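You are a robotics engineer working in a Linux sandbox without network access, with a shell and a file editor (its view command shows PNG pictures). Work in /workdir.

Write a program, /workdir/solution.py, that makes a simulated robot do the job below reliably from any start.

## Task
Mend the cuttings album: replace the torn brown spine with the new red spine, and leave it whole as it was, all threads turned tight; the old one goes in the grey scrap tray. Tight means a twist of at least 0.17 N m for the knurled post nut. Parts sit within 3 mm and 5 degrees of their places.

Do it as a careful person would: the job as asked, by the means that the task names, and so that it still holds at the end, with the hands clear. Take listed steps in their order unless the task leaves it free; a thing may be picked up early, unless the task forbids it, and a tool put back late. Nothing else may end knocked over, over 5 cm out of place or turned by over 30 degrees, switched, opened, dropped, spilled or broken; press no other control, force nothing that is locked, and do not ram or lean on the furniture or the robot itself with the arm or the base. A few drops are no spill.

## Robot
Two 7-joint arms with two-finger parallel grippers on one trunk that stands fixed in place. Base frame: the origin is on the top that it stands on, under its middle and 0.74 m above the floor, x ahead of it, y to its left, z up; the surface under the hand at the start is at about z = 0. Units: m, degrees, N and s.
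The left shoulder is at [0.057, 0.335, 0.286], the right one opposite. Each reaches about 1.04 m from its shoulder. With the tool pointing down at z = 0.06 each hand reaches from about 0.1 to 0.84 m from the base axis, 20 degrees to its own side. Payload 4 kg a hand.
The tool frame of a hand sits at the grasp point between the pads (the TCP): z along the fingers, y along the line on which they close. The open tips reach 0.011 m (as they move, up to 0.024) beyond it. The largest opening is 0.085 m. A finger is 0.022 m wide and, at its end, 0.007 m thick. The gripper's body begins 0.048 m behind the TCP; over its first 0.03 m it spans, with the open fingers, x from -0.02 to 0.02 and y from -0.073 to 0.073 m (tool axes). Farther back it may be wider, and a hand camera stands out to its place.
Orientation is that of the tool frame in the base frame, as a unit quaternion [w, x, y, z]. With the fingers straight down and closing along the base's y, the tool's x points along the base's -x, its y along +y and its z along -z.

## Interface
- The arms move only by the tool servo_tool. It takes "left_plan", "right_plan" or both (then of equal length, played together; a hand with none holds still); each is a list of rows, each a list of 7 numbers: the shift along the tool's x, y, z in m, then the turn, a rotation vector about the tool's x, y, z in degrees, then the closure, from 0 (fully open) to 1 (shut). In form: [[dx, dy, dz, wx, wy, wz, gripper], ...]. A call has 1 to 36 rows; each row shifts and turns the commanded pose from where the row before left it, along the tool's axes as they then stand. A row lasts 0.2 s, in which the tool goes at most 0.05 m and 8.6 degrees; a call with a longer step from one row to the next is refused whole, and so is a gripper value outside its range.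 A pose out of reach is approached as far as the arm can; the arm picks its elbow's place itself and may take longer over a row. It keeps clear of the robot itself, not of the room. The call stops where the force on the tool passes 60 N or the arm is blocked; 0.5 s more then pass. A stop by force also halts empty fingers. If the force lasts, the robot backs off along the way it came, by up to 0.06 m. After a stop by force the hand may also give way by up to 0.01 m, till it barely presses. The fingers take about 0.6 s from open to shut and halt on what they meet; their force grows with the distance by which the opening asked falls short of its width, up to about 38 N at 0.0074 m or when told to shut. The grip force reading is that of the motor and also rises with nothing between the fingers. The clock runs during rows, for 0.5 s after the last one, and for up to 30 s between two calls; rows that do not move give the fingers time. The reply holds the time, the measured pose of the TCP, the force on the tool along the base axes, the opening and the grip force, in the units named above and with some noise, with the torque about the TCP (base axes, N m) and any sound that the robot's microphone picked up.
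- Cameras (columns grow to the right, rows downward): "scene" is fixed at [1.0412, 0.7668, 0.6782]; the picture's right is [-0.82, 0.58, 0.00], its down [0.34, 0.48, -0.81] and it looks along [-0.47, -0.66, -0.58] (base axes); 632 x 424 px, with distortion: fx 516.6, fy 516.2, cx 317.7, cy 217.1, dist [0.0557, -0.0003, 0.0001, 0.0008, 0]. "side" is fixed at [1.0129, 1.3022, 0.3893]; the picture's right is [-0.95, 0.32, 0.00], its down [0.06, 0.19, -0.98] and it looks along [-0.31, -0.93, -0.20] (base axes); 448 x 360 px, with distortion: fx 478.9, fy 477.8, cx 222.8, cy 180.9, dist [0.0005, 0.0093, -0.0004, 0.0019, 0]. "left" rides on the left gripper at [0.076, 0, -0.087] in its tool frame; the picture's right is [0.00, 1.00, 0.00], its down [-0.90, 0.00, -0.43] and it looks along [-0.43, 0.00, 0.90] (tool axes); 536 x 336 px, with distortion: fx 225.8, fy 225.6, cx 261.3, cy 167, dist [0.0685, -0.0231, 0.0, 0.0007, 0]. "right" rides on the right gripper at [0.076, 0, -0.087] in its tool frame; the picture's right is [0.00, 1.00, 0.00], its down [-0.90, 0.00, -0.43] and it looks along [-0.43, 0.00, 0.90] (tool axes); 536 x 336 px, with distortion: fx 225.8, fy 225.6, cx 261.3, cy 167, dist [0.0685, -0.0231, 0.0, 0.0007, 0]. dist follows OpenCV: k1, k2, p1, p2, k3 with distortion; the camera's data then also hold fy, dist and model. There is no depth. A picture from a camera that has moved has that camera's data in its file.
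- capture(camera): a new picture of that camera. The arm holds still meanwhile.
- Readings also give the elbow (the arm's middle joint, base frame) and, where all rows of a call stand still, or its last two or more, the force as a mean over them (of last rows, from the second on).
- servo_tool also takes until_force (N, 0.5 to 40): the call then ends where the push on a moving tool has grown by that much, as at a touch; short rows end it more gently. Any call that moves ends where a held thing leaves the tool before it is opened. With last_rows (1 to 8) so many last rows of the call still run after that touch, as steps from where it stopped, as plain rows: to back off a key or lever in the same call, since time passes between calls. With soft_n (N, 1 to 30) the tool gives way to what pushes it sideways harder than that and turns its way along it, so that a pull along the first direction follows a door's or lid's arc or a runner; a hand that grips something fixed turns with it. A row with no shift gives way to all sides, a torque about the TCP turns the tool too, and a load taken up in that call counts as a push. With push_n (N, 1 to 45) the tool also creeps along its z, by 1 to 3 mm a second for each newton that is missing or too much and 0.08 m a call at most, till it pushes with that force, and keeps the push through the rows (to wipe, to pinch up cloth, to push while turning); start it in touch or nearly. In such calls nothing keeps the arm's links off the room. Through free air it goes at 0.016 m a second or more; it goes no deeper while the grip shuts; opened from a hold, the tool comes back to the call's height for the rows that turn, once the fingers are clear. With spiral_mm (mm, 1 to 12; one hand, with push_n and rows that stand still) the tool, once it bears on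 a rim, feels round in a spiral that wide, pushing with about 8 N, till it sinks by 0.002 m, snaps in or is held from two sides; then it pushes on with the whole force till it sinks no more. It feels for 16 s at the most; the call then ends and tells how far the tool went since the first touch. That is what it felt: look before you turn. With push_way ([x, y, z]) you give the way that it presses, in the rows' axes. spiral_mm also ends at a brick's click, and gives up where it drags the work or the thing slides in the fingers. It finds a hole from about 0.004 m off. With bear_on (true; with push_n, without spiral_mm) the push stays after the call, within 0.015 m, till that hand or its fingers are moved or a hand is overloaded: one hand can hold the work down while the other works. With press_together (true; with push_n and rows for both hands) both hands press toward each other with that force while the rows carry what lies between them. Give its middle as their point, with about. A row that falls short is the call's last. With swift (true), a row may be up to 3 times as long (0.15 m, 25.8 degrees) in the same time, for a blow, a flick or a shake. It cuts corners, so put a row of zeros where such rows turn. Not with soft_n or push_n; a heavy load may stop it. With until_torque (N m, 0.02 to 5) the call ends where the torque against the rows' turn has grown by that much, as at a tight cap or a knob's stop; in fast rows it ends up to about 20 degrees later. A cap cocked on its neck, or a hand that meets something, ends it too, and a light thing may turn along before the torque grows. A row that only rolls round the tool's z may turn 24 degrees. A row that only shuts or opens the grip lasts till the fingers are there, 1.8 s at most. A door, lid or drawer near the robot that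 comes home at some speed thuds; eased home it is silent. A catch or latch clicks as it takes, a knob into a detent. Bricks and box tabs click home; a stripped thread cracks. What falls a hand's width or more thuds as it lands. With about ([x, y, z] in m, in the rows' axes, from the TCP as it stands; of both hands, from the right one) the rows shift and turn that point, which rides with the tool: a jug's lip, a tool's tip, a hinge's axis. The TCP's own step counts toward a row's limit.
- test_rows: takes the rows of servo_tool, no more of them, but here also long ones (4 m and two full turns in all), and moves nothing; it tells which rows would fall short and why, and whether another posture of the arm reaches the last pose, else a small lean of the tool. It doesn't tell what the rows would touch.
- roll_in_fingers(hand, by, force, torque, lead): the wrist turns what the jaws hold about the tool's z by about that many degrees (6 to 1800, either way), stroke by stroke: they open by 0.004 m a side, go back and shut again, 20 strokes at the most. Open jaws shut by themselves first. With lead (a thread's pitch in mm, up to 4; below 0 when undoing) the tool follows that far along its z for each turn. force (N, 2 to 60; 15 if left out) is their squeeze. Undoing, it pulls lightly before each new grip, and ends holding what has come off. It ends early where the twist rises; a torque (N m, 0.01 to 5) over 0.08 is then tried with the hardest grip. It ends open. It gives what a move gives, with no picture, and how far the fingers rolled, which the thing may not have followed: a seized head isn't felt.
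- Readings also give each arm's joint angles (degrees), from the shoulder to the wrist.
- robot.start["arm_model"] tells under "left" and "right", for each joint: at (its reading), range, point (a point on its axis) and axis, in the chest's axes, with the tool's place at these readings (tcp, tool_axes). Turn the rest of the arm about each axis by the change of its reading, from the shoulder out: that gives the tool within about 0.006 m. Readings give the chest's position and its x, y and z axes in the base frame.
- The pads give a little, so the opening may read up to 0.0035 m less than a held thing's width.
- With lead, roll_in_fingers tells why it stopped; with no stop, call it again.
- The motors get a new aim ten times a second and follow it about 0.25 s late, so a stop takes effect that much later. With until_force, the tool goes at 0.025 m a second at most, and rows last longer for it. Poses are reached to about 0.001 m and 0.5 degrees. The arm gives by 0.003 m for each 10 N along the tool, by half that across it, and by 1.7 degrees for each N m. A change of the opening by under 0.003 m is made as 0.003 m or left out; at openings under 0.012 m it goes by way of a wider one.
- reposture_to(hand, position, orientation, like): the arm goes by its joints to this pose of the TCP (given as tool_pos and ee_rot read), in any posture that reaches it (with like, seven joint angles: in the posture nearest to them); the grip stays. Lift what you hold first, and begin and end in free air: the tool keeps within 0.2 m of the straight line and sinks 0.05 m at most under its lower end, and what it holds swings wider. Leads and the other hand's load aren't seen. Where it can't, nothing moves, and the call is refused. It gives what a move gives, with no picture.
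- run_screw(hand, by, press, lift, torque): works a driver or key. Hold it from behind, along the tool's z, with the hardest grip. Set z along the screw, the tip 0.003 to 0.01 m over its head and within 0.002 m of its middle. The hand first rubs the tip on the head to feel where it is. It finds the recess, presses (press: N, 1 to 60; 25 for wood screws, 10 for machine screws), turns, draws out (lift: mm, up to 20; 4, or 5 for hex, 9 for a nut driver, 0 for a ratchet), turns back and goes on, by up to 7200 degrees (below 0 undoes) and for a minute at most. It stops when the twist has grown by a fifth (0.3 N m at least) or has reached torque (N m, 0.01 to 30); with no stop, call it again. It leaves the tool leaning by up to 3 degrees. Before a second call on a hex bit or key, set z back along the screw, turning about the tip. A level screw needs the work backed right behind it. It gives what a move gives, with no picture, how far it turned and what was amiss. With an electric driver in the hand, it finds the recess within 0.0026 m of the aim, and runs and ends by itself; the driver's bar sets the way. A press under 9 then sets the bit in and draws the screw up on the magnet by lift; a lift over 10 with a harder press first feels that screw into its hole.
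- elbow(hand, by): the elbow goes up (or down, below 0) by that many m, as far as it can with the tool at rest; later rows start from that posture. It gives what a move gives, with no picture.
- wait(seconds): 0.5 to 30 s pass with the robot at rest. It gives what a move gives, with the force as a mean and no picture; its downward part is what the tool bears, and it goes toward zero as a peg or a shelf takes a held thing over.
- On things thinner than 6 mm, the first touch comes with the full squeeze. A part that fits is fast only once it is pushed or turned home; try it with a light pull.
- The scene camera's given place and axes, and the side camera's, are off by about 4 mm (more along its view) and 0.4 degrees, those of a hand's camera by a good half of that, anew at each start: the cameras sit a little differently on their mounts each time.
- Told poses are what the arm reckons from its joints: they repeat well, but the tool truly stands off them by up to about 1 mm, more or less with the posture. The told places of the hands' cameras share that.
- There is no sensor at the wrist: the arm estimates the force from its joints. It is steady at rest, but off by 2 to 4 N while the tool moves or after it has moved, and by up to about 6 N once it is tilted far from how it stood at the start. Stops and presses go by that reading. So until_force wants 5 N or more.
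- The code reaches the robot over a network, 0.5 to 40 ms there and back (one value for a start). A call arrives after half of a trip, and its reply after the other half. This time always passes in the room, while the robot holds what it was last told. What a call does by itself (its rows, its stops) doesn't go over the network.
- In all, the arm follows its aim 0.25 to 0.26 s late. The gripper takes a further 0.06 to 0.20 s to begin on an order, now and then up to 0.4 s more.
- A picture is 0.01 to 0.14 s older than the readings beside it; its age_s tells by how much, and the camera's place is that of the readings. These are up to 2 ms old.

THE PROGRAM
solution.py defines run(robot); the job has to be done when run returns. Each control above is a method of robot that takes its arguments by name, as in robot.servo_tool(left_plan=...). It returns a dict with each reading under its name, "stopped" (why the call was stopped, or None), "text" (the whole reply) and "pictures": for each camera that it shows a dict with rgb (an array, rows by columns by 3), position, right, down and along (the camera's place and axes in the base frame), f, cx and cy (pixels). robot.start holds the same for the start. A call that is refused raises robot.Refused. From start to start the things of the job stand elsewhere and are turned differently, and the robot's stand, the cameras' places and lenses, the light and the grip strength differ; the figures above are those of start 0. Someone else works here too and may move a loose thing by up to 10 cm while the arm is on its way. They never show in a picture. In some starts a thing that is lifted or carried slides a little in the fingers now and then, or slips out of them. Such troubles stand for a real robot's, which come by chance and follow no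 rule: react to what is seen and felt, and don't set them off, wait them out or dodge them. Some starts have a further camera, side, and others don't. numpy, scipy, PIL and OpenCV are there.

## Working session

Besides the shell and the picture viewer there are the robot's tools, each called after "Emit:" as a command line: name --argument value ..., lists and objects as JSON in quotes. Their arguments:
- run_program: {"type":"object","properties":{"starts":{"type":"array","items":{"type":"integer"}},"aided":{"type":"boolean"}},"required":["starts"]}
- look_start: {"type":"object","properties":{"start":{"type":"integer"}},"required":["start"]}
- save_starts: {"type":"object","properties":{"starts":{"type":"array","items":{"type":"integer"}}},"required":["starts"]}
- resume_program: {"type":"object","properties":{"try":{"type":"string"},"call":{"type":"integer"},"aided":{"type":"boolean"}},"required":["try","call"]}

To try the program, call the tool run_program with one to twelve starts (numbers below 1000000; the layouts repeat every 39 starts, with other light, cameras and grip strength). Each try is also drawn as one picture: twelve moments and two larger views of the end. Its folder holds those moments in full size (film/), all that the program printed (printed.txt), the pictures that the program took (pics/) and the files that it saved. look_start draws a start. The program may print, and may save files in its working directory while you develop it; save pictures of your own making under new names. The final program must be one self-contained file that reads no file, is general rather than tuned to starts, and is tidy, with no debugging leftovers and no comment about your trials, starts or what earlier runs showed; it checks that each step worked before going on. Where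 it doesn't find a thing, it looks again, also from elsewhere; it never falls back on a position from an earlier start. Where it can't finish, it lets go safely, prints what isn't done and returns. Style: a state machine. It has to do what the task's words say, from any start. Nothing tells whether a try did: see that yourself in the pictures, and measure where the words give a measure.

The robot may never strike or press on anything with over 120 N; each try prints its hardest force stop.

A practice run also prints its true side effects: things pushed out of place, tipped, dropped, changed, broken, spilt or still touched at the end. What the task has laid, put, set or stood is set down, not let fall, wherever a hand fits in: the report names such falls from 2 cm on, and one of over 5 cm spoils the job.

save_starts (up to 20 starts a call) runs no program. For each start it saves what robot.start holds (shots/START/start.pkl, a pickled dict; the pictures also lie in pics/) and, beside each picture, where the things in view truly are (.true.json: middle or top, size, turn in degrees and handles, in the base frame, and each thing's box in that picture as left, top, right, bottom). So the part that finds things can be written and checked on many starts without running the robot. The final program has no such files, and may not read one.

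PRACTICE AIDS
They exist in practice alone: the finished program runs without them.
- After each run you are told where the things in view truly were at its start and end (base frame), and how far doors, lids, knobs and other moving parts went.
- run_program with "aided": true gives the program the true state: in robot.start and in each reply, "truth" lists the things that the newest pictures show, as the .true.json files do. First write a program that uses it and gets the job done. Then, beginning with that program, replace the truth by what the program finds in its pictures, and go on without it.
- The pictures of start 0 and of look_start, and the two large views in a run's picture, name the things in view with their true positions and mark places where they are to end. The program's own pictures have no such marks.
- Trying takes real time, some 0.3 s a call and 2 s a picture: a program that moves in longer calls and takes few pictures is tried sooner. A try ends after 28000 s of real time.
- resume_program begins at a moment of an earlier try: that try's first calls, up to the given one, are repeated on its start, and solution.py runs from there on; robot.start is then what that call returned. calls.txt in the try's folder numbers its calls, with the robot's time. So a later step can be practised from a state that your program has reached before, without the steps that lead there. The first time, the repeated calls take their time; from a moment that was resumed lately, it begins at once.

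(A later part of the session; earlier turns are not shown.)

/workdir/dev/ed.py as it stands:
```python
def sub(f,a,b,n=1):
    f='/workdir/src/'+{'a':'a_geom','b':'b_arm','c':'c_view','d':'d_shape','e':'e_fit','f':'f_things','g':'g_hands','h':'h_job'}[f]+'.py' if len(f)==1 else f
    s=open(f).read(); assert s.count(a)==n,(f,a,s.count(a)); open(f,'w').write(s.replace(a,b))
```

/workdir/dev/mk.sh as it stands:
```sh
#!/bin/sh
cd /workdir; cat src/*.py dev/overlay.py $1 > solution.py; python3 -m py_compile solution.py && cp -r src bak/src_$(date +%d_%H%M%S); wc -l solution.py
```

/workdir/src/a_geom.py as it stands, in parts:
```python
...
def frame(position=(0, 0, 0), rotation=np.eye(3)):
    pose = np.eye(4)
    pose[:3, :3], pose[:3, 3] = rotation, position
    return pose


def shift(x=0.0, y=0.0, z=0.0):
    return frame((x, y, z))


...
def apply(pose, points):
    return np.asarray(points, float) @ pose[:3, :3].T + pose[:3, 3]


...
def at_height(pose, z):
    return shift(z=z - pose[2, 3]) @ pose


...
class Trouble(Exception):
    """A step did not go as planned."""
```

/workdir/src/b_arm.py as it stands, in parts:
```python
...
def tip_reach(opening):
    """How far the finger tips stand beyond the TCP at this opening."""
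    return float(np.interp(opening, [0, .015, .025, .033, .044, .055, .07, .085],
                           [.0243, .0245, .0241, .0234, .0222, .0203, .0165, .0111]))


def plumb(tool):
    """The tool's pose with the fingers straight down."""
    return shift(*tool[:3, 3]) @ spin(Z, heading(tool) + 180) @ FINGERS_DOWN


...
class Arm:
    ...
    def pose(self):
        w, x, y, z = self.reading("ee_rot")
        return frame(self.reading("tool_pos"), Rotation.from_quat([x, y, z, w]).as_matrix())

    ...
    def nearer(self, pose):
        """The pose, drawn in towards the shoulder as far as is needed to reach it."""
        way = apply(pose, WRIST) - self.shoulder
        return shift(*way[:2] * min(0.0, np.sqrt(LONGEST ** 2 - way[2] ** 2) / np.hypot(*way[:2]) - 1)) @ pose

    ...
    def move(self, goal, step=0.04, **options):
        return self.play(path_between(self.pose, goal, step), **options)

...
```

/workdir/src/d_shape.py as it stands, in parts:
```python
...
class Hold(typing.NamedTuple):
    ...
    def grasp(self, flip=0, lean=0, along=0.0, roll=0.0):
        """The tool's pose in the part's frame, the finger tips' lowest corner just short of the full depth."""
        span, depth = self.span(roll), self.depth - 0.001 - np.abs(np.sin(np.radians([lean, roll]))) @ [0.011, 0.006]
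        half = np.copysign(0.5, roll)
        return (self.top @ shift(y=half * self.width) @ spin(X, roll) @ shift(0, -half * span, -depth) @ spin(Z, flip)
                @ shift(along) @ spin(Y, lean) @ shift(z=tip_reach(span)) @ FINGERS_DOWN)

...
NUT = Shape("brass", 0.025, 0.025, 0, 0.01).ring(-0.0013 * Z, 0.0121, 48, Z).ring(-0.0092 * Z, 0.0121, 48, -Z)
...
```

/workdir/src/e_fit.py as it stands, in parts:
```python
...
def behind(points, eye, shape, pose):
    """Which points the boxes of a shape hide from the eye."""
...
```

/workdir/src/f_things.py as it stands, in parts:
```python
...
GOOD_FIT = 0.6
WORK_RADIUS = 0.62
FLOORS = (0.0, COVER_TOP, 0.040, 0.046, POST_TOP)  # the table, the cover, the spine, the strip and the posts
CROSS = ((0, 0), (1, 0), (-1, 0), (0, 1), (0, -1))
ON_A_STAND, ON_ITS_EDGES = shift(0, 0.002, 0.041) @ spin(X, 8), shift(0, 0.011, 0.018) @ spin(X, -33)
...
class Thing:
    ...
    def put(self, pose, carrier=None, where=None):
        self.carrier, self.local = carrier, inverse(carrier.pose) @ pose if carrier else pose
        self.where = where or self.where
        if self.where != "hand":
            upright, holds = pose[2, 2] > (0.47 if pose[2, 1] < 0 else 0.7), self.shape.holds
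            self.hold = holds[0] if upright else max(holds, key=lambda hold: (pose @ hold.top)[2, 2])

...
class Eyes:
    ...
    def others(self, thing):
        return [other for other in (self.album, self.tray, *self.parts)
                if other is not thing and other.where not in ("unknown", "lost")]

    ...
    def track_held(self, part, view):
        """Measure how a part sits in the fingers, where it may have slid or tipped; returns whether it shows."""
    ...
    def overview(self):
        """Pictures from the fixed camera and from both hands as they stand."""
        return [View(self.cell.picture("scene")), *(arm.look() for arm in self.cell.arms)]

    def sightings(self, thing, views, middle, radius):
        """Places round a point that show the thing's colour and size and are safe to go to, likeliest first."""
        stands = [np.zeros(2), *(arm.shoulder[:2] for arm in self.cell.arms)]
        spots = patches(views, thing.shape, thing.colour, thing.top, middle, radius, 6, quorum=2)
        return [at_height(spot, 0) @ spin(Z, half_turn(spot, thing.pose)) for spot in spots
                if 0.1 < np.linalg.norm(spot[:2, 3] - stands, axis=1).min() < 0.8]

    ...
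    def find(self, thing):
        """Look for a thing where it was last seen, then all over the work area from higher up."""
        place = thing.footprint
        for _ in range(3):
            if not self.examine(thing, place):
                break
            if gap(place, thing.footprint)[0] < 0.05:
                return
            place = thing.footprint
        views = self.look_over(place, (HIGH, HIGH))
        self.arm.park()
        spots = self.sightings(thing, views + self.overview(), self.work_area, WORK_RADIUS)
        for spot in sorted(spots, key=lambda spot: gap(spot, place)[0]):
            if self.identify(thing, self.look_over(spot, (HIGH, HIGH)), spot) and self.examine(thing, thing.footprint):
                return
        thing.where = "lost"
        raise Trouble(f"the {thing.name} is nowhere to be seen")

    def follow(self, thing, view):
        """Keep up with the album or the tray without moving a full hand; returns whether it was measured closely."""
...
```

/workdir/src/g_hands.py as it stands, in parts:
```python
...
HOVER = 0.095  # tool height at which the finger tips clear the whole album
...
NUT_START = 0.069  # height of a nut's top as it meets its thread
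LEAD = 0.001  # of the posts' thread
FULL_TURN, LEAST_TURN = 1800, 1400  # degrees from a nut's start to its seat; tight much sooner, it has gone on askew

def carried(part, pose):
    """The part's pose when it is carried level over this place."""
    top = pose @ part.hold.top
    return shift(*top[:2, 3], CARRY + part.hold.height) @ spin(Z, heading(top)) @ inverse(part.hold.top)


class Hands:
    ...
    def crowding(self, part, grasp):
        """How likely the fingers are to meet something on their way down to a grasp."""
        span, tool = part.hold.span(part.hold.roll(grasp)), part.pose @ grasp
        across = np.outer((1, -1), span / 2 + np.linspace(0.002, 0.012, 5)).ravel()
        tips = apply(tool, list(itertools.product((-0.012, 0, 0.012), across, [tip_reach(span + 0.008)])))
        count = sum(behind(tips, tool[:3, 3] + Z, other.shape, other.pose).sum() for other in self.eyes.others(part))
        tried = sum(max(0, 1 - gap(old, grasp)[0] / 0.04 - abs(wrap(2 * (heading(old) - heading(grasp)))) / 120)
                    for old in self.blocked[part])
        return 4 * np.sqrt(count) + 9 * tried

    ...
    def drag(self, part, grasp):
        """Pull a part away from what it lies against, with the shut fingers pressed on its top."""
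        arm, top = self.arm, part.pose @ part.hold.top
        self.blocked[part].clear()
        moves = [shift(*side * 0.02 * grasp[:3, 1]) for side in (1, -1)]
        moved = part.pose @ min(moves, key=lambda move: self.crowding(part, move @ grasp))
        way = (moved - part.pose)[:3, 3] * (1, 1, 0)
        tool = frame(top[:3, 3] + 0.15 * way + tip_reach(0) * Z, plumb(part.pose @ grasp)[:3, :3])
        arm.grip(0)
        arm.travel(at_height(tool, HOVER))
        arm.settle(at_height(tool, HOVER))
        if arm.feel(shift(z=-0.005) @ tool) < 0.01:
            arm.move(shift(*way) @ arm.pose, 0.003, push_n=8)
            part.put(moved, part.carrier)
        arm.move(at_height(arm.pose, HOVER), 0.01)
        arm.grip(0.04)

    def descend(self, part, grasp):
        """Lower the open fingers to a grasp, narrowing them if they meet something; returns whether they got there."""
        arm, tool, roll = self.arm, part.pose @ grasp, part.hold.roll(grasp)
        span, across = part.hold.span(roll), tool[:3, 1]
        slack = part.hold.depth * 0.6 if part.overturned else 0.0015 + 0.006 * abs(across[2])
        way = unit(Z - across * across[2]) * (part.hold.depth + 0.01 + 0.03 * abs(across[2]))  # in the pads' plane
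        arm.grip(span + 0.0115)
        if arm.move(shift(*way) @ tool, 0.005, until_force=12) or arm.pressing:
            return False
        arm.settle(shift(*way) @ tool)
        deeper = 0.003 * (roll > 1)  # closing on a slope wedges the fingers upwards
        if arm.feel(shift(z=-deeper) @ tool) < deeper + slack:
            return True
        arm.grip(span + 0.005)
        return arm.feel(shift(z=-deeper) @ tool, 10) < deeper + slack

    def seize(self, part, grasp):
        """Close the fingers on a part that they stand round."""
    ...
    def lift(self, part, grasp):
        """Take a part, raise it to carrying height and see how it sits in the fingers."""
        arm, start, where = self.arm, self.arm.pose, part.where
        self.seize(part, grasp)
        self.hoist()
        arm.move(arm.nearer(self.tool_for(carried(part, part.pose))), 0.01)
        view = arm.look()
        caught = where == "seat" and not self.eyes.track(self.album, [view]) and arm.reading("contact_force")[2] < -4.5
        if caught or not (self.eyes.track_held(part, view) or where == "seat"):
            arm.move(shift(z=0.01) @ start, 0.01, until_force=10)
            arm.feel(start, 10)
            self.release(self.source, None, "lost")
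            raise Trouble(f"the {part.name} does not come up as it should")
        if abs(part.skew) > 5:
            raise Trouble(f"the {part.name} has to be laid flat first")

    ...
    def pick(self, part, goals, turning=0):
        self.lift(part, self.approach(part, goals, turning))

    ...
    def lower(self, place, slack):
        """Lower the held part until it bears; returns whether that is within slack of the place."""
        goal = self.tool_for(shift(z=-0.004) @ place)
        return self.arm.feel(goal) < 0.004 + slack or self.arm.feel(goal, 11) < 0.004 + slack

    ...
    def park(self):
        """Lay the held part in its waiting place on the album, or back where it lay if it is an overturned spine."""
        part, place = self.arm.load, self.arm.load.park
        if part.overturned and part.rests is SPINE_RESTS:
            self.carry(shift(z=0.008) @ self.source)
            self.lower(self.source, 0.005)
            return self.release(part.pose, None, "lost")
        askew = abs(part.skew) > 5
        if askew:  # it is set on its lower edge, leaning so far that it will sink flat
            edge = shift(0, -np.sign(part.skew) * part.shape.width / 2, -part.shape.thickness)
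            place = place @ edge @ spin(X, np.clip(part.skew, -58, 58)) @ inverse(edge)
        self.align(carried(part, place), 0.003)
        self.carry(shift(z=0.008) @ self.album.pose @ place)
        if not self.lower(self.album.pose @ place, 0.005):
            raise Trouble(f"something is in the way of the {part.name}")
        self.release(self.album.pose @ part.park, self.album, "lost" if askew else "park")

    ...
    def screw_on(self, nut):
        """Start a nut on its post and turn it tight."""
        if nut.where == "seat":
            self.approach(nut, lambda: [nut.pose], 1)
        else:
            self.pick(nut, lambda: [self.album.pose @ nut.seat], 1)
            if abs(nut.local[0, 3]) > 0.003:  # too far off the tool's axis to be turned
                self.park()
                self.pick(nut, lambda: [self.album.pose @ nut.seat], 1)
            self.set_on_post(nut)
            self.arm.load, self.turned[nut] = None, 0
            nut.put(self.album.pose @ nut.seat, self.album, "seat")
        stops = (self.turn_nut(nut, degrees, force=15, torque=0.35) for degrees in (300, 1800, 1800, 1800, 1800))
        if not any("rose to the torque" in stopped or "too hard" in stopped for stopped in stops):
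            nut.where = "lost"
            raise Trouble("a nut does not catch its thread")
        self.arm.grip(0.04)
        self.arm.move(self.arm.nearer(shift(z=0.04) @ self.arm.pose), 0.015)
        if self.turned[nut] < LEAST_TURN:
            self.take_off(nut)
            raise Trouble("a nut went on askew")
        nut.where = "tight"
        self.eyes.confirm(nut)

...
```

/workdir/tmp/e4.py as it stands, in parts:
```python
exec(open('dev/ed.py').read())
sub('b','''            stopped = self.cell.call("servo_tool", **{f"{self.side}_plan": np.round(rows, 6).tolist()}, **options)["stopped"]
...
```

```bash
cd /workdir && cat src/c_view.py | sed -n 1,113p; sed -n 1,162p src/e_fit.py
```

```text
# ---------------------------------------------------------------- pictures

def ramp(value, zero, one):
    return np.clip((value - zero) / (one - zero), 0, 1)


def tones(rgb):
    """Each pixel's warmth, yellowness and brightness, on logarithmic scales."""
    red, green, blue = np.moveaxis(np.log(cv2.GaussianBlur(rgb, (0, 0), 0.7) + 8), -1, 0)
    return np.array([red - green, green - blue, green])


def wood_tone(rgb):
    """The tones of the table's wood, in a picture that shows plenty of it."""
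    warm, yellow, level = all_tones = tones(rgb)
    wood = (warm > 0.06) & (warm < 0.4) & (yellow > 0.1) & (yellow < 0.65) & (level > 4.3) & (rgb[..., 0] < 250)
    if wood.mean() < 0.03:
        return np.array([0.2, 0.33, 5.0])
    wood &= np.abs(warm - np.percentile(warm[wood], 70)) < 0.07  # paper in warm light is less warm than this
    wood &= level >= np.percentile(level[wood], 40)
    return np.median(all_tones[:, wood], 1) - [0.01, 0.02, 0]


def materials(rgb, wood):
    """How well each pixel fits each material, judged against the tones of the table's wood."""
    warm, yellow, level = tones(rgb) - wood[:, None, None]
    colourless = ramp(warm, -0.03, -0.08) * ramp(warm, -0.34, -0.27)
    glare = ramp(rgb[..., 0], 244, 252)  # with red clipped, only the yellowness tells brass from paper
    maps = {
        "green": ramp(warm, -0.22, -0.32) * ramp(yellow, -0.2, -0.05),
        "pale": np.maximum(colourless * ramp(yellow, 0.2, 0.05) * ramp(level, -1.2, -0.8),
                           glare * ramp(yellow, -0.11, -0.17)),
        "grey": np.maximum(colourless * ramp(yellow, -0.1, -0.2) * ramp(level, 0.0, -0.3), ramp(level, -1.7, -2.1)),
        "brass": np.maximum(ramp(warm - 0.33 * yellow, -0.025, -0.07) * ramp(warm, -0.14, -0.08)
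                            * ramp(yellow, -0.1, 0.0) * ramp(level, -1.7, -1.3),
                            glare * ramp(warm, -0.03, -0.08) * ramp(yellow, -0.1, -0.04)),
        "brown": ramp(warm - 0.2 * yellow, 0.04, 0.08) * ramp(warm - yellow, 0.35, 0.2) * ramp(level, -1.9, -1.5),
        "red": ramp(warm - yellow, 0.3, 0.5) * ramp(warm, 0.1, 0.25),
    }
    maps["cover"] = np.maximum(maps["green"], ramp(level, -0.6, -0.9) * ramp(warm, 0.0, -0.08))
    maps["torn"] = np.maximum(maps["brown"], 0.5 * maps["pale"])
    return {name: value.astype(np.float32) for name, value in maps.items()}


def finger_hulls(opening):
    """Corner points of the two fingers, their links and the palm, in the tool frame."""
    half, tip = opening / 2, tip_reach(opening)
    pad = [(half, tip), (half + 0.008, tip), (half, tip - 0.04), (half + 0.012, tip - 0.04)]
    link = [(half, tip - 0.038), (half + 0.013, tip - 0.034), (half + 0.036, tip - 0.05), (0.07, -0.065),
            (min(half, 0.024), -0.065)]
    palm = list(itertools.product((0, 0.03), (-0.056, -0.065)))
    return [[(x, side * y, z) for y, z in outline for x in (-width, width)]
            for outline, width in ((pad, 0.0115), (link, 0.015), (palm, 0.02)) for side in (1, -1)]


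class View:
    """One picture with its camera; mount corrects the camera's told place, and wood its colour cast."""

    def __init__(self, picture, mount=np.eye(4), wood=None):
        self.rgb = np.asarray(picture["rgb"], np.float32)
        axes = np.c_[picture["right"], picture["down"], picture["along"]]
        self.told, self.mount = frame(picture["position"], turn(turn_of(axes))), mount
        self.focal = np.array([picture["f"], picture.get("fy", picture["f"])])
        self.centre = np.array([picture["cx"], picture["cy"]]) - 0.5
        self.dist = np.asarray(picture.get("dist", np.zeros(5)), float)
        self.size = np.array(self.rgb.shape[1::-1])
        self.hidden = np.zeros(self.rgb.shape[:2], np.uint8)
        self.wood = wood_tone(self.rgb) if wood is None else wood
        self.materials = materials(self.rgb, self.wood)

    @property
    def pose(self):
        return self.told @ self.mount

    def hide(self, pose, hulls):
        for hull in hulls:
            outline = cv2.convexHull(self.project(apply(pose, hull)).round().astype(np.int32))
            cv2.fillConvexPoly(self.hidden, outline, 1)
            cv2.polylines(self.hidden, [outline], True, 1, 5)
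        return self

    def without(self, things):
        """The same view with these things hidden."""
        view = copy.copy(self)
        view.hidden = self.hidden.copy()
        for thing in things:
            view.hide(thing.pose, [thing.shape.points])
        return view

    def project(self, points):
        """Pixels of base-frame points; those behind the camera land far outside."""
        local = apply(inverse(self.pose), points)
        depth = np.maximum(local[..., 2], 1e-3)
        x, y = local[..., 0] / depth, local[..., 1] / depth
        r2 = np.minimum(x * x + y * y, 2.5)
        k1, k2, p1, p2, k3 = self.dist
        scale = 1 + r2 * (k1 + r2 * (k2 + r2 * k3))
        bent = np.stack([x * scale + 2 * p1 * x * y + p2 * (r2 + 2 * x * x),
                         y * scale + 2 * p2 * x * y + p1 * (r2 + 2 * y * y)], -1)
        return np.where(local[..., 2:] > 0.005, bent * self.focal + self.centre, -1e4)

    def shows(self, pixels, border=2):
        inside = np.all((pixels >= border) & (pixels <= self.size - 1 - border), -1)
        column, row = np.moveaxis(np.clip(pixels, 0, self.size - 1).round().astype(int), -1, 0)
        return inside & (self.hidden[row, column] == 0)

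    def sample(self, pixels, material=None):
        """Colours, or the fit to a material, at a two-dimensional array of pixels."""
        grid = np.clip(pixels, -10, 2000).astype(np.float32)
        return cv2.remap(self.materials[material] if material else self.rgb, grid[..., 0], grid[..., 1],
                         cv2.INTER_LINEAR, borderMode=cv2.BORDER_REPLICATE)


# ---------------------------------------------------------------- measuring

def behind(points, eye, shape, pose):
    """Which points the boxes of a shape hide from the eye."""
    start, ends = apply(inverse(pose), eye), apply(inverse(pose), points)
    hidden = np.zeros(len(points), bool)
    for low, high in shape.boxes:
        cuts = (np.array([low, high])[:, None] + [[[2e-4]], [[-2e-4]]] - start) / (ends - start + 1e-12)
        enter, leave = cuts.min(0).max(1), cuts.max(0).min(1)
        hidden |= (enter < leave) & (enter < 1) & (leave > 0)
    return hidden


class Trace:
    """The edges of a shape that a view should show, and how strongly it shows one beside each."""

    def __init__(self, view, shape, pose, reach, others=()):
        eye, rotation = view.pose[:3, 3], pose[:3, :3]
        points = apply(pose, shape.points)
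        facing = np.einsum("nfk,nk->nf", shape.faces @ rotation.T, eye - points)
        keep = (facing.prod(1) <= 0) & view.shows(view.project(points), 4)
        for other, where in [(shape, pose), *others]:
            keep[keep] = ~behind(points[keep], eye, other, where)
        self.points, self.kinds = points[keep], shape.kinds[keep]
        self.pixels = view.project(self.points)
        slopes = np.stack([view.project(self.points + 1e-4 * axis) - self.pixels for axis in np.eye(3)], -1) / 1e-4
        along, out = (np.einsum("nik,nk->ni", slopes, way[keep] @ rotation.T)
                      for way in (shape.tangents, shape.outward))
        self.normals = unit(along[:, ::-1] * [1, -1] + 1e-9)
        self.normals *= np.where((self.normals * out).sum(1) < 0, -1, 1)[:, None]
        self.gradient = np.einsum("ni,nik->nk", self.normals, slopes)
        self.offsets = np.arange(-2 * reach, 2 * reach + 1) / 2
        self.strength = self.profile(view, shape.inside[keep]) if keep.any() else np.zeros((0, len(self.offsets)))

    def profile(self, view, inside):
        steps = np.arange(2 * self.offsets[0] - 4, 2 * self.offsets[-1] + 5) / 2
        grid = self.pixels[:, None] + steps[:, None] * self.normals[:, None]
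        aside = (self.normals[:, ::-1] * [1, -1])[:, None]
        colour = sum(view.sample(grid + side * aside) for side in (-1, 0, 1)) / 3
        inner, outer = colour[:, 2:-6], colour[:, 6:-2]
        self.contrast = np.linalg.norm(outer - inner, axis=-1)
        fit = np.zeros(grid.shape[:2])
        for material in set(inside):
            fit[inside == material] = view.sample(grid[inside == material], material)
        relative = self.contrast / (0.5 * np.linalg.norm(outer + inner, axis=-1) + 60)
        gate = (0.1 + 0.9 * fit[:, :-8]) * (1 - 0.5 * fit[:, 8:]) * view.shows(grid[:, 4:-4])
        return np.tanh(relative / 0.2) * gate

    def nearest(self):
        """Offset in pixels and strength of the likeliest edge beside each point."""
        left, middle, right = self.contrast[:, :-2], self.contrast[:, 1:-1], self.contrast[:, 2:]
        score = self.strength[:, 1:-1] * (middle >= left) * (middle > right)
        best = np.argmax(score * np.exp(-(self.offsets[1:-1] / self.offsets[-1]) ** 2), 1)
        left, middle, right, score = (value[np.arange(len(best)), best] for value in (left, middle, right, score))
        fraction = 0.25 * (right - left) / np.maximum(2 * middle - left - right, 1e-6)
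        return self.offsets[best + 1] + np.clip(fraction, -0.25, 0.25), score


def support(views, shape, pose, others=()):
    """The share of the shape's edges that the views bear out; sides, cross edges and holes count alike."""
    traces = [Trace(view, shape, pose, shape.blur, others) for view in views]
    found = np.concatenate([ramp(trace.strength[:, 1:-1].max(1), 0.1, 0.4) for trace in traces])
    kinds = np.concatenate([trace.kinds for trace in traces])
    groups = [found[kinds == kind] for kind in set(shape.kinds)]
    weights = [min(1.0, len(group) / 15) for group in groups]
    return sum(weight * group.mean() for weight, group in zip(weights, groups) if weight) / max(sum(weights), 1.5)


def nudge(change):
    return frame(change[:3], turn(np.degrees(change[3:6])))


def in_radians(spread):
    return np.r_[spread[:3], np.radians(spread[3:])]


def fit_edges(views, shape, guess, spread, reaches, others=(), mount_spread=None):
    """The pose near a guess at which the shape's edges lie on those in the views.

    spread is the doubt about the guess: m along, then degrees about, the shape's axes.
    With mount_spread the views' common camera mount is corrected too.
    """
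    doubt = np.r_[in_radians(spread), in_radians(mount_spread or [0] * 6)]
    state, pose, mount = np.zeros(12), guess, views[0].mount
    for reach in reaches:
        rows, misses, weights = [], [], []
        for view in views:
            trace = Trace(view, shape, pose, reach, others)
            if len(trace.points):
                blocks = []
                for body, sign in ((pose, 1), (view.pose, -1)):
                    push = sign * trace.gradient @ body[:3, :3]
                    blocks += [push, np.cross(apply(inverse(body), trace.points), push)]
                miss, weight = trace.nearest()
                rows.append(np.hstack(blocks) * doubt)
                misses.append(miss)
                weights.append(weight)
        if not rows:
            break
        rows, misses, weights = np.vstack(rows), np.concatenate(misses), np.concatenate(weights)
        step = np.zeros(12)
        for scale in np.geomspace(reach, max(0.5, reach / 6), 6):
            weight = weights / (1 + ((misses - rows @ step) / scale) ** 2) ** 2 / max(1.0, scale) ** 2 / 2
            step = np.linalg.solve((rows.T * weight) @ rows + np.eye(12), (rows.T * weight) @ misses - state)
        state += step
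        pose = guess @ nudge(state[:6] * doubt[:6])
        if mount_spread:
            for view in views:
                view.mount = mount @ nudge(state[6:] * doubt[6:])
    return pose


def measure(views, shape, guess, spread, slide=0.0, others=(), reach=12):
    """Fit a shape near a guess, trying places up to slide along its length; returns the pose and its score."""
    pose = fit_edges(views, shape, guess, spread, [reach, reach * 2 // 3, 4], others)
    if slide:
        places = [pose @ shift(x) for x in sorted(np.arange(-slide, slide + 1e-6, 0.001), key=abs)]
        pose = max(places, key=lambda place: support(views, shape, place, others))
    pose = fit_edges(views, shape, pose, spread, [4, 3, 2, 2], others)
    return pose, support(views, shape, pose, others)


def patches(views, shape, material, height, middle, radius, count, quorum=1):
    """Level poses, best first, at which the shape's footprint stands out in its colour.

    A place counts in full only if quorum views show it.
    """
    cell = np.clip(max(shape.width / 14, radius / 150), 0.001, 0.005)
    half = int((radius + shape.length / 2) / cell) + 8
    steps = np.arange(-half, half + 1) * cell
    ground = np.stack([*np.meshgrid(middle[0] + steps, middle[1] + steps), np.full((len(steps),) * 2, height)], -1)
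    evidence = np.zeros((len(steps), len(steps), 2), np.float32)
    for view in views:
        pixels = view.project(ground)
        shown = view.shows(pixels)
        evidence += np.dstack([shown * view.sample(pixels, material), shown])
    evidence /= np.maximum(evidence[..., 1:], (quorum, 1))
    inner = (np.array([shape.length, shape.width]) / cell).astype(int) | 1
    outer = inner + 2 * max(3, int(min(0.4 * shape.width, 0.03) / cell))
    beyond = np.hypot(*np.meshgrid(steps, steps)) > radius
    found = []
    for yaw in np.arange(0, 180, 3.0) if shape.length > shape.width else [0.0]:
        turned = cv2.warpAffine(evidence, cv2.getRotationMatrix2D((half, half), yaw, 1), evidence.shape[:2])
        within, whole = (cv2.boxFilter(turned, -1, tuple(size.tolist()), normalize=False) for size in (inner, outer))
        around = whole - within
        score = (within[..., 0] / np.maximum(within[..., 1], 0.8 * inner.prod())
                 - 0.7 * around[..., 0] / np.maximum(around[..., 1], 0.3 * (outer.prod() - inner.prod())))
        score[beyond] = -1
        for _ in range(count):
            row, column = np.unravel_index(score.argmax(), score.shape)
            pose = shift(*middle[:2], height) @ spin(Z, yaw) @ shift(steps[column], steps[row])
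            found.append((score[row, column], pose))
            cv2.rectangle(score, (column, row) - inner // 2, (column, row) + inner // 2, -1, -1)
    best = []
    for score, pose in sorted(found, key=lambda entry: -entry[0]):
        if score > 0.15 / quorum and len(best) < count and all(
                np.any(np.abs(apply(inverse(other), pose[:3, 3])[:2]) > np.array([shape.length, shape.width]) * 0.6)
                for other in best):
            best.append(pose)
    return best
```

```bash
cd /workdir && cat > tmp/e1.py <<'E'
exec(open('dev/ed.py').read())
sub('f', '''        """Look for a thing where it was last seen, then all over the work area from higher up."""
        place = thing.footprint
''', '''        """Look for a thing where it was last seen, then farther round from higher up."""
        place, last, unknown = thing.footprint, thing.pose, thing.where == "unknown"
''')
sub('f', '''        spots = self.sightings(thing, views + self.overview(), self.work_area, WORK_RADIUS)
''', '''        area = (self.work_area, WORK_RADIUS) if unknown else (last[:2, 3], STRAY_RADIUS)
        spots = self.sightings(thing, views + self.overview(), *area)
''')
sub('f', '''        thing.where = "lost"
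        raise Trouble(f"the {thing.name} is nowhere to be seen")

    def follow''', '''        thing.put(last, None, "unknown" if unknown else "lost")
        raise Trouble(f"the {thing.name} is nowhere to be seen")

    def follow''')
sub('f', 'WORK_RADIUS = 0.62\n', 'WORK_RADIUS = 0.62\nSTRAY_RADIUS = 0.35  # how far a thing may get when it is dropped or someone moves it\n')
sub('g', '''LEAD = 0.001 ''', '''BRINK = 0.69  # the table may end this far ahead
LEAD = 0.001 ''')
sub('g', '''

def carried(part, pose):''', '''# Points on an open finger: how far they stand out from the side of what it goes round, and how high over its tip.
FINGER = [(0.002, 0), (0.0045, 0), (0.007, 0), (0.0095, 0), (0.012, 0), (0.007, 0.008), (0.013, 0.008),
          (0.019, 0.034), (0.028, 0.04), (0.042, 0.05)]


def carried(part, pose):''')
sub('g', '''        across = np.outer((1, -1), span / 2 + np.linspace(0.002, 0.012, 5)).ravel()
        tips = apply(tool, list(itertools.product((-0.012, 0, 0.012), across, [tip_reach(span + 0.008)])))
        count = sum(behind(tips, tool[:3, 3] + Z, other.shape, other.pose).sum() for other in self.eyes.others(part))
''', '''        points = apply(tool, [(x, side * (span / 2 + out), tip_reach(span + 0.008) - up)
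                              for x, side, (out, up) in itertools.product((-0.012, 0, 0.012), (1, -1), FINGER)])
        count = sum(behind(points, tool[:3, 3] + Z, other.shape, other.pose).sum() for other in self.eyes.others(part))
''')
sub('g', '''        arm, top = self.arm, part.pose @ part.hold.top
        self.blocked[part].clear()
        moves = [shift(*side * 0.02 * grasp[:3, 1]) for side in (1, -1)]
        moved = part.pose @ min(moves, key=lambda move: self.crowding(part, move @ grasp))
        way = (moved - part.pose)[:3, 3] * (1, 1, 0)
        tool = frame(top[:3, 3] + 0.15 * way + tip_reach(0) * Z, plumb(part.pose @ grasp)[:3, :3])
''', '''        def drawback(step):
            grasps = [shift(*step + along * lengthwise) @ grasp for along in (0, 0.25, -0.25)]
            outwards = apply(part.pose, step)[0] - max(part.pose[0, 3], BRINK)
            return min(self.crowding(part, grasp) for grasp in grasps) + 50 * np.linalg.norm(step) + 500 * max(0, outwards)

        arm, top, lengthwise = self.arm, part.pose @ part.hold.top, part.shape.length * grasp[:3, 0]
        self.blocked[part].clear()
        steps = [side * step for side in (1, -1) for step in (0.02 * grasp[:3, 1], 0.4 * lengthwise)]
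        way = part.pose[:3, :3] @ min(steps, key=drawback) * (1, 1, 0)
        tool = frame(top[:3, 3] + 0.15 * way + tip_reach(0) * Z, plumb(part.pose @ grasp)[:3, :3])
''')
sub('g', '''            part.put(moved, part.carrier)
        arm.move(at_height(arm.pose, HOVER), 0.01)
''', '''            part.put(shift(*way) @ part.pose, part.carrier)
        arm.move(arm.nearer(at_height(arm.pose, HOVER)), 0.01)
''')
sub('g', '''        slack = part.hold.depth * 0.6 if part.overturned else 0.0015 + 0.006 * abs(across[2])
''', '''        slack = part.hold.depth * 0.6 if part.overturned else 0.0015 + 0.006 * abs(across[2])
        slack += 0.0065 * part.propped
''')
sub('f', '''    @property
    def skew(self):''', '''    @property
    def propped(self):
        """Whether this is a fallen nut, which may lean on something and stand higher than it seems to."""
        return self.shape is NUT and self.where == "loose"

    @property
    def skew(self):''')
sub('g', '''        arm, start, where = self.arm, self.arm.pose, part.where
        self.seize(part, grasp)
''', '''        arm, start, where, propped = self.arm, self.arm.pose, part.where, part.propped
        self.seize(part, grasp)
''')
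sub('g', '''(self.eyes.track_held(part, view) or where == "seat"):''', '''(self.eyes.track_held(part, view) or where == "seat" or propped):''')
sub('g', '''        if not self.lower(self.album.pose @ place, 0.005):
            raise Trouble(f"something is in the way''', '''        if not self.lower(self.album.pose @ place, 0.005 + 0.005 * (part.shape is NUT)):
            raise Trouble(f"something is in the way''')
sub('g', '''            self.pick(nut, lambda: [self.album.pose @ nut.seat], 1)
            if abs(nut.local[0, 3]) > 0.003:  # too far off the tool's axis to be turned
''', '''            propped = nut.propped
            self.pick(nut, lambda: [self.album.pose @ nut.seat], 1)
            if propped or abs(nut.local[0, 3]) > 0.003:  # aslant or off the tool's axis, it cannot be turned
''')
E
python tmp/e1.py && awk 'length>120{print FILENAME": "FNR}' src/*.py; grep -n "def drag" -A24 src/g_hands.py; grep -a -v '   fit' runs/052_start2062/log.txt | sed -n '/DO_UP_NUTS/,$p' | cut -c1-170 | head -30; grep -a -h 'identify\|calibrated' runs/052_start2051/log.txt | head -12
```

```text
src/g_hands.py: 105
100:    def drag(self, part, grasp):
101-        """Pull a part away from what it lies against, with the shut fingers pressed on its top."""
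102-        def drawback(step):
103-            grasps = [shift(*step + along * lengthwise) @ grasp for along in (0, 0.25, -0.25)]
104-            outwards = apply(part.pose, step)[0] - max(part.pose[0, 3], BRINK)
105-            return min(self.crowding(part, grasp) for grasp in grasps) + 50 * np.linalg.norm(step) + 500 * max(0, outwards)
106-
107-        arm, top, lengthwise = self.arm, part.pose @ part.hold.top, part.shape.length * grasp[:3, 0]
108-        self.blocked[part].clear()
109-        steps = [side * step for side in (1, -1) for step in (0.02 * grasp[:3, 1], 0.4 * lengthwise)]
110-        way = part.pose[:3, :3] @ min(steps, key=drawback) * (1, 1, 0)
111-        tool = frame(top[:3, 3] + 0.15 * way + tip_reach(0) * Z, plumb(part.pose @ grasp)[:3, :3])
112-        arm.grip(0)
113-        arm.travel(at_height(tool, HOVER))
114-        arm.settle(at_height(tool, HOVER))
115-        if arm.feel(shift(z=-0.005) @ tool) < 0.01:
116-            arm.move(shift(*way) @ arm.pose, 0.003, push_n=8)
117-            part.put(shift(*way) @ part.pose, part.carrier)
118-        arm.move(arm.nearer(at_height(arm.pose, HOVER)), 0.01)
119-        arm.grip(0.04)
120-
121-    def descend(self, part, grasp):
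122-        """Lower the open fingers to a grasp, narrowing them if they meet something; returns whether they got there."""
123-        arm, tool, roll = self.arm, part.pose @ grasp, part.hold.roll(grasp)
124-        span, across = part.hold.span(roll), tool[:3, 1]
 837.7 #437 DO_UP_NUTS
 837.7 #437   plan post nut left (105, 0, 0, 0)
 851.1 #449   around post nut 0.7 -0.5 -0.6 y-0.0 p0.0 r0.0
 857.8 #453   held post nut True 0.3 -0.3 -14.7 y-105.0 p0.0 r0.0 w24.0
 859.0 #454    servo l  stopped in row 3 (left hand): the held thing left the tool; the comman z95.8 w16.3 F [1.2, 0.7, -2.5] J3,7 8 -29
 859.0 #454 PRINT Trouble while turning the post nuts tight: the post nut slipped out of the fingers.
 859.0 #454 RECOVER
 859.0 #454   release post nut lost
 868.7 #464   identify album True loose 638.0 34.8 0.0 y87.9 p0.0 r0.0 cpu9
 879.3 #474   identify post nut True loose 562.3 -29.2 69.7 y87.9 p-0.3 r-0.6 cpu10
 890.3 #485   identify post nut False loose 562.3 -29.2 69.7 y87.9 p-0.3 r-0.6 cpu10
 918.9 #511   identify post nut True loose 542.3 -48.4 68.9 y-0.0 p0.1 r-0.0 cpu10
 930.0 #521   identify post nut False loose 542.3 -48.4 68.9 y-0.0 p0.1 r-0.0 cpu11
 940.3 #530   identify post nut True loose 544.4 -49.0 69.5 y0.0 p0.0 r0.9 cpu11
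 951.2 #540   identify post nut False loose 544.4 -49.0 69.5 y0.0 p0.0 r0.9 cpu11
 962.7 #551   identify post nut False loose 544.4 -49.0 69.5 y0.0 p0.0 r0.9 cpu11
 971.9 #559   identify post nut False loose 544.4 -49.0 69.5 y0.0 p0.0 r0.9 cpu12
 982.3 #569   identify post nut False loose 544.4 -49.0 69.5 y0.0 p0.0 r0.9 cpu12
 992.5 #579   identify post nut False loose 544.4 -49.0 69.5 y0.0 p0.0 r0.9 cpu12
 992.5 #579 PRINT Trouble while clearing the hand after trouble: the post nut is nowhere to be seen.
 992.5 #579 RECOVER
1002.0 #589   identify album True loose 638.1 35.0 0.0 y87.9 p0.0 r0.0 cpu12
1009.6 #597   identify post nut False lost 544.4 -48.7 69.5 y-0.0 p0.0 r0.9 cpu13
1040.0 #624   identify post nut True loose 542.3 -48.5 68.7 y0.0 p0.0 r-0.1 cpu13
1051.0 #634   identify post nut False loose 542.3 -48.5 68.7 y0.0 p0.0 r-0.1 cpu13
1061.4 #643   identify post nut False loose 542.3 -48.5 68.7 y0.0 p0.0 r-0.1 cpu14
1071.1 #652   identify post nut True loose 548.0 -42.6 70.0 y0.0 p-0.1 r-0.4 cpu14
1083.2 #663   identify post nut False loose 548.0 -42.6 70.0 y0.0 p-0.1 r-0.4 cpu14
1095.0 #673   identify post nut False loose 548.0 -42.6 70.0 y0.0 p-0.1 r-0.4 cpu14
1103.6 #681   identify post nut True loose 545.2 -42.3 55.8 y0.0 p-0.1 r0.0 cpu15
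  30.5 #27   calibrated right -0.9 0.7 -3.9 y-0.2 p-0.4 r0.2 | album 685.6 -106.4 0.0 y83.5 p0.0 r0.0
  57.1 #47   calibrated left 0.2 -0.5 -0.2 y0.1 p0.2 r-0.1 | album 686.3 -107.5 0.0 y83.3 p0.0 r0.0
 627.0 #224   identify scrap tray True loose 506.2 -430.1 0.0 y80.2 p0.0 r0.0 cpu5
 668.5 #255   identify album True loose 685.8 -107.2 0.0 y83.3 p0.0 r0.0 cpu6
 680.2 #266   identify brown spine True tray 494.8 -404.5 33.0 y87.5 p-4.9 r-38.5 cpu6
 695.9 #279   identify red spine True loose 465.7 245.2 18.7 y104.2 p0.3 r-41.1 cpu24
 763.6 #315   identify album True loose 686.1 -107.9 0.0 y83.3 p0.0 r0.0 cpu24
 775.6 #326   identify red spine True loose 466.2 244.4 18.3 y104.0 p0.1 r-40.6 cpu44
 929.2 #433   identify album True loose 685.6 -107.2 0.0 y83.2 p0.0 r0.0 cpu46
 940.0 #443   identify packing strip True loose 736.2 -111.8 6.0 y83.4 p0.0 r0.0 cpu47
 951.4 #453   identify packing strip True loose 735.9 -111.7 5.5 y83.4 p0.0 r0.0 cpu48
1019.6 #502   identify packing strip False loose 756.0 -113.7 6.4 y83.5 p0.6 r-0.3 cpu54
```

```bash
cd /workdir && cat > tmp/e1.py <<'E'
exec(open('dev/ed.py').read())
sub('g', '''            grasps = [shift(*step + along * lengthwise) @ grasp for along in (0, 0.25, -0.25)]
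            outwards = apply(part.pose, step)[0] - max(part.pose[0, 3], BRINK)
            return min(self.crowding(part, grasp) for grasp in grasps) + 50 * np.linalg.norm(step) + 500 * max(0, outwards)
''', '''            crowding = min(self.crowding(part, shift(*step + along * lengthwise) @ grasp) for along in (0, 0.25, -0.25))
            outwards = apply(part.pose, step)[0] - max(part.pose[0, 3], BRINK)
            return crowding + 50 * np.linalg.norm(step) + 500 * max(0, outwards)
''')
E
python tmp/e1.py && awk 'length>120{print FILENAME": "FNR}' src/*.py; grep -a 'plan post\|release post\|tight' runs/052_start2062/log.txt | head -12 | cut -c1-150; grep -a 'identify scrap\|identify brown' runs/052_start2062/log.txt | head; grep -a -B3 -A3 '^ *8[35][0-9].* #4[34]' runs/052_start2062/log.txt | grep -a 'fit.*nut' | head -5; sed -n 448,456p runs/052_start2062/calls.txt | cut -c1-150;  sed -n 450,456p runs/052_start2051/calls.txt | cut -c1-150
```

```text
  75.4 #62   plan post nut left (45, 0, 0, 0)
 301.8 #106   release post nut park
 304.2 #109   plan post nut left (30, 0, 0, 0)
 530.5 #148   release post nut park
 837.7 #437   plan post nut left (105, 0, 0, 0)
 859.0 #454 PRINT Trouble while turning the post nuts tight: the post nut slipped out of the fingers.
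 859.0 #454   release post nut lost
1922.5 #1426 PRINT Not done: turning the post nuts tight; checking the finished album.
 611.5 #226   identify scrap tray True loose 546.3 -311.4 0.0 y84.5 p0.0 r0.0 cpu4
 843.1 #442    fit156 nut park 1.00 d 0.2 -0.0 0.0 y0.0 p0.0 r0.0
 857.8 #453    fit158 nut hand 0.94 d 0.4 -0.3 -0.2 y0.0 p0.0 r0.0
448 848.6 s servo_tool
449 851.1 s servo_tool
450 852.2 s servo_tool
451 856.9 s servo_tool
452 857.8 s servo_tool
453 857.8 s capture
454 859.0 s servo_tool
455 860.1 s servo_tool
456 861.4 s servo_tool
450 949.0 s servo_tool
451 950.3 s servo_tool
452 951.4 s servo_tool
453 951.4 s capture
454 953.9 s servo_tool
455 955.6 s servo_tool
456 957.2 s servo_tool
```

```bash
cd /workdir && grep -a -m1 'fit.*brown tray' runs/052_start2062/log.txt; python dev/mkresume.py 052_start2062 456 DO_UP_NUTS left 'seated(e.new, e.strip, e.bar); parked(e.nuts[1]); e.nuts[0].put(e.album.pose @ e.nuts[0].park @ shift(-0.004, -0.04, 0.04), None, "lost"); e.tray.put(shift(.546,-.311) @ spin(Z, 84.5), None, "loose"); e.old.put(shift(.546,-.311,.018) @ spin(Z, 84.5), None, "tray")' && sh dev/mk.sh dev/resume.py
```

```text
 649.9 #253    fit84 brown tray 0.98 d -0.9 -1.8 -2.1 y0.3 p-0.1 r0.4
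1744 solution.py
```

Emit:
resume_program --try "052_start2062" --call 456

```text
start 2062: the program ran to its end; ended at 1346 s after 173 calls; force stops 0; side effects: none; picture: runs/053_start2062/film.png
truly, at the start (base frame, m): green album block middle [0.572, 0.038, 0.03], turned 88.0 degrees; new red spine middle [0.611, 0.335, 0.007], turned -88.0 degrees; packing strip middle [0.638, 0.036, 0.043], turned 88.0 degrees; brass clamp bar middle [0.638, 0.036, 0.05], turned 88.0 degrees; knurled post nut middle [0.635, -0.039, 0.059], turned 88.0 degrees; knurled post nut middle [0.641, 0.111, 0.059], turned 88.0 degrees; torn brown spine middle [0.64, 0.036, 0.023], turned 88.0 degrees; grey scrap tray top [0.546, -0.311, 0.004], turned 85.0 degrees; grey scrap tray middle [0.546, -0.311, 0.015], turned 85.0 degrees; white patch lead middle [0.394, 0.56, 0.003]; white patch plug middle [0.281, 0.578, 0.007], turned 90.0 degrees; red patch lead middle [0.394, 0.5, 0.003]; white patch plug middle [0.281, 0.544, 0.007], turned 90.0 degrees; red patch plug middle [0.281, 0.517, 0.007], turned 90.0 degrees; small yellow t-shirt middle [0.302, -0.503, 0.043], its own corners (two of the hem, then the upper outer ends) [[0.365, -0.515, 0.007], [0.286, -0.527, 0.007], [0.279, -0.435, 0.026], [0.357, -0.56, 0.006]], the middle of its top edge [0.211, -0.449, 0.006], 15% lying open; small linen hamper middle [0.305, -0.502, 0.045], turned 90.0 degrees
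truly, at the end (base frame, m): green album block middle [0.571, 0.036, 0.03], turned 88.0 degrees; new red spine middle [0.639, 0.034, 0.023], turned 88.0 degrees; packing strip middle [0.637, 0.034, 0.043], turned 88.0 degrees; brass clamp bar middle [0.637, 0.034, 0.05], turned 87.0 degrees; knurled post nut middle [0.634, -0.041, 0.059], turned -49.0 degrees; knurled post nut middle [0.64, 0.109, 0.059], turned -32.0 degrees; torn brown spine middle [0.553, -0.313, 0.008], turned 85.0 degrees; grey scrap tray top [0.546, -0.311, 0.004], turned 85.0 degrees; red patch lead middle [0.394, 0.5, 0.003]; red patch plug middle [0.281, 0.483, 0.007], turned 90.0 degrees; red patch plug middle [0.281, 0.517, 0.007], turned 90.0 degrees; white patch plug middle [0.281, 0.544, 0.007], turned 90.0 degrees; white patch lead middle [0.394, 0.56, 0.003]; white patch plug middle [0.281, 0.578, 0.007], turned 90.0 degrees; small yellow t-shirt middle [0.302, -0.503, 0.043], its own corners (two of the hem, then the upper outer ends) [[0.365, -0.515, 0.007], [0.286, -0.527, 0.007], [0.279, -0.435, 0.026], [0.357, -0.56, 0.006]], the middle of its top edge [0.211, -0.449, 0.006], 15% lying open; small linen hamper middle [0.305, -0.502, 0.045], turned 90.0 degrees
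1346 The album is mended.
```

```bash
cd /workdir; grep -a -v '   fit' runs/053_start2062/log.txt | cut -c1-170 | head -70; grep -a 'fit.*\(red\|bar\) ' runs/052_start2051/log.txt | tail -3
```

```text
 861.4 #0 RECOVER
 870.4 #10   identify album True loose 636.2 33.5 0.0 y88.0 p0.0 r0.0 cpu3
 882.3 #20   identify post nut True loose 617.3 116.9 44.1 y87.9 p-0.5 r0.0 cpu3
 882.3 #20 DO_UP_NUTS
 882.3 #20   plan post nut left (90, 0, 0.004, 0)
 896.4 #32    servo l  stopped in row 11 (left hand): the force on the tool changed by as muc z63.3 w35.5 F [0.8, 2.3, -0.1] J3,7 7 -16
 896.4 #32   around post nut -0.1 -0.1 4.3 y0.1 p0.1 r-0.1
 902.3 #36   held post nut True -3.8 -0.0 -19.3 y-90.0 p0.0 r0.0 w25.0
 907.1 #43   held post nut True -3.3 0.4 -22.0 y-90.0 p0.0 r0.0 w25.0
 910.5 #46    servo l  stopped in row 6 (left hand): the force on the tool changed by as much z64.1 w25.0 F [1.1, 1.9, -0.2] J3,7 6 -17
 910.5 #46   lowered True 0.4 -0.6 0.1 y0.3 p0.1 r-0.1
 910.5 #46   release post nut park
 912.9 #48   plan post nut left (105, 0, 0, 0)
 922.3 #57   around post nut 0.2 0.7 -0.2 y-0.0 p0.2 r-0.3
 928.6 #61   held post nut True -0.8 1.2 -15.0 y-105.0 p0.0 r0.0 w24.0
 933.5 #68   held post nut True -0.8 1.1 -14.9 y-105.0 p0.0 r0.0 w24.0
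 936.4 #73   held post nut True -0.8 1.1 -14.9 y-105.0 p0.0 r0.0 w24.0
 941.0 #78    servo l  stopped in row 6 (left hand): the force on the tool changed by as much z84.3 w24.0 F [1.1, 1.0, -1.1] J3,7 10 -28
 962.7 #80    roll_ l 300.0  z83.0 w37.1 F [0.0, 1.1, -1.7] J3,7 -19 76
1026.1 #85    roll_ l 820.0  z81.9 w37.1 F [-0.1, 1.3, -2.0] J3,7 -41 165
1105.9 #90    roll_ l 784.0 the twist at the wrist rose to the torque asked for z78.9 w36.5 F [-0.1, 1.4, -1.2] J3,7 -7 26
1108.2 #93   plan post nut left (90, 0, 0, 0)
1122.3 #105   around post nut -0.3 -0.2 0.5 y0.1 p0.0 r0.2
1128.8 #109   held post nut True 0.1 1.1 -15.7 y-90.0 p0.0 r0.0 w24.0
1133.7 #116   held post nut True 0.1 1.1 -15.7 y-90.0 p0.0 r0.0 w24.0
1136.1 #118    servo l  stopped in row 6 (left hand): the force on the tool changed by as much z84.6 w24.0 F [0.3, 1.4, -0.9] J3,7 4 -29
1158.1 #120    roll_ l 300.0  z83.5 w37.1 F [-0.8, 1.3, -1.3] J3,7 -16 83
1221.1 #125    roll_ l 800.0  z81.0 w37.1 F [-0.6, 2.3, -1.9] J3,7 -30 160
1301.4 #130    roll_ l 810.0 the twist at the wrist rose to the torque asked for z79.3 w36.5 F [-1.7, 1.8, -2.0] J3,7 -7 32
1303.7 #133 INSPECT
1315.1 #143   identify album True loose 635.4 32.4 0.0 y87.7 p0.0 r0.0 cpu5
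1325.7 #154   identify post nut True tight 639.0 111.5 64.0 y87.7 p0.0 r0.0 cpu5
1337.0 #166   identify post nut True tight 633.0 -38.5 64.0 y87.7 p0.0 r0.0 cpu6
1345.8 #171 PRINT The album is mended.
1345.8 #171 END
 883.1 #390    fit301 red hand 1.00 d 0.8 0.4 -0.9 y-0.1 p-0.1 r0.1
 887.6 #397    fit304 red hand 0.99 d -0.0 0.0 -0.0 y0.1 p0.0 r0.2
 897.7 #405    fit308 red seat 0.94 d 1.4 0.2 -1.2 y0.0 p0.0 r0.0
```

```bash
cd /workdir && python dev/mkresume.py 052_start2051 453 FIT_STRIP right 'seated(e.new); parked(*e.nuts, e.bar); e.strip.put(shift(.736,-.112,.006) @ spin(Z, 83.4), None, "lost"); e.tray.put(shift(.506,-.430) @ spin(Z, 80.2), None, "loose"); e.old.put(shift(.506,-.430,.018) @ spin(Z, 80.2), None, "tray"); job.do_up_nuts = lambda: State.DONE' && sh dev/mk.sh dev/resume.py
```

```text
1744 solution.py
```

Emit:
resume_program --try "052_start2051" --call 453

```text
start 2051: the program ran to its end; ended at 1115 s after 137 calls; force stops 0; side effects: none; picture: runs/054_start2051/film.png
truly, at the start (base frame, m): green album block middle [0.621, -0.099, 0.03], turned 83.0 degrees; new red spine middle [0.479, 0.249, 0.007], turned 104.0 degrees; packing strip middle [0.687, -0.106, 0.043], turned 83.0 degrees; brass clamp bar middle [0.687, -0.106, 0.05], turned 83.0 degrees; knurled post nut middle [0.678, -0.181, 0.059], turned 83.0 degrees; knurled post nut middle [0.695, -0.032, 0.059], turned 83.0 degrees; torn brown spine middle [0.688, -0.106, 0.023], turned 83.0 degrees; grey scrap tray top [0.508, -0.429, 0.004], turned 80.0 degrees; grey scrap tray middle [0.508, -0.429, 0.015], turned 80.0 degrees; album leaflet middle [0.26, -0.01, 0.133], turned 71.0 degrees; spine rest middle [0.52, 0.238, 0.018], turned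 104.0 degrees; small yellow t-shirt middle [0.302, -0.603, 0.043], its own corners (two of the hem, then the upper outer ends) [[0.365, -0.615, 0.007], [0.286, -0.627, 0.007], [0.279, -0.535, 0.026], [0.357, -0.66, 0.006]], the middle of its top edge [0.211, -0.549, 0.006], 15% lying open; small linen hamper middle [0.305, -0.602, 0.045], turned 90.0 degrees; red patch lead middle [0.394, 0.4, 0.003]
truly, at the end (base frame, m): green album block middle [0.621, -0.099, 0.03], turned 83.0 degrees; new red spine middle [0.688, -0.107, 0.023], turned 83.0 degrees; packing strip middle [0.686, -0.107, 0.043], turned 83.0 degrees; brass clamp bar middle [0.687, -0.108, 0.05], turned 83.0 degrees; knurled post nut middle [0.58, -0.18, 0.037], turned 82.0 degrees; knurled post nut middle [0.603, -0.011, 0.037], turned 68.0 degrees; torn brown spine middle [0.508, -0.404, 0.021], turned 87.0 degrees; grey scrap tray top [0.508, -0.429, 0.004], turned 80.0 degrees; white patch lead middle [0.394, 0.46, 0.003]; white patch plug middle [0.281, 0.478, 0.007], turned 90.0 degrees; white patch plug middle [0.281, 0.444, 0.007], turned 90.0 degrees; red patch plug middle [0.281, 0.417, 0.007], turned 90.0 degrees; red patch lead middle [0.394, 0.4, 0.003]; red patch plug middle [0.281, 0.383, 0.007], turned 90.0 degrees; small folded blue t-shirt middle [0.421, -0.139, -0.14], turned 89.0 degrees; grey scrap tray middle [0.508, -0.429, 0.015], turned 80.0 degrees
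```

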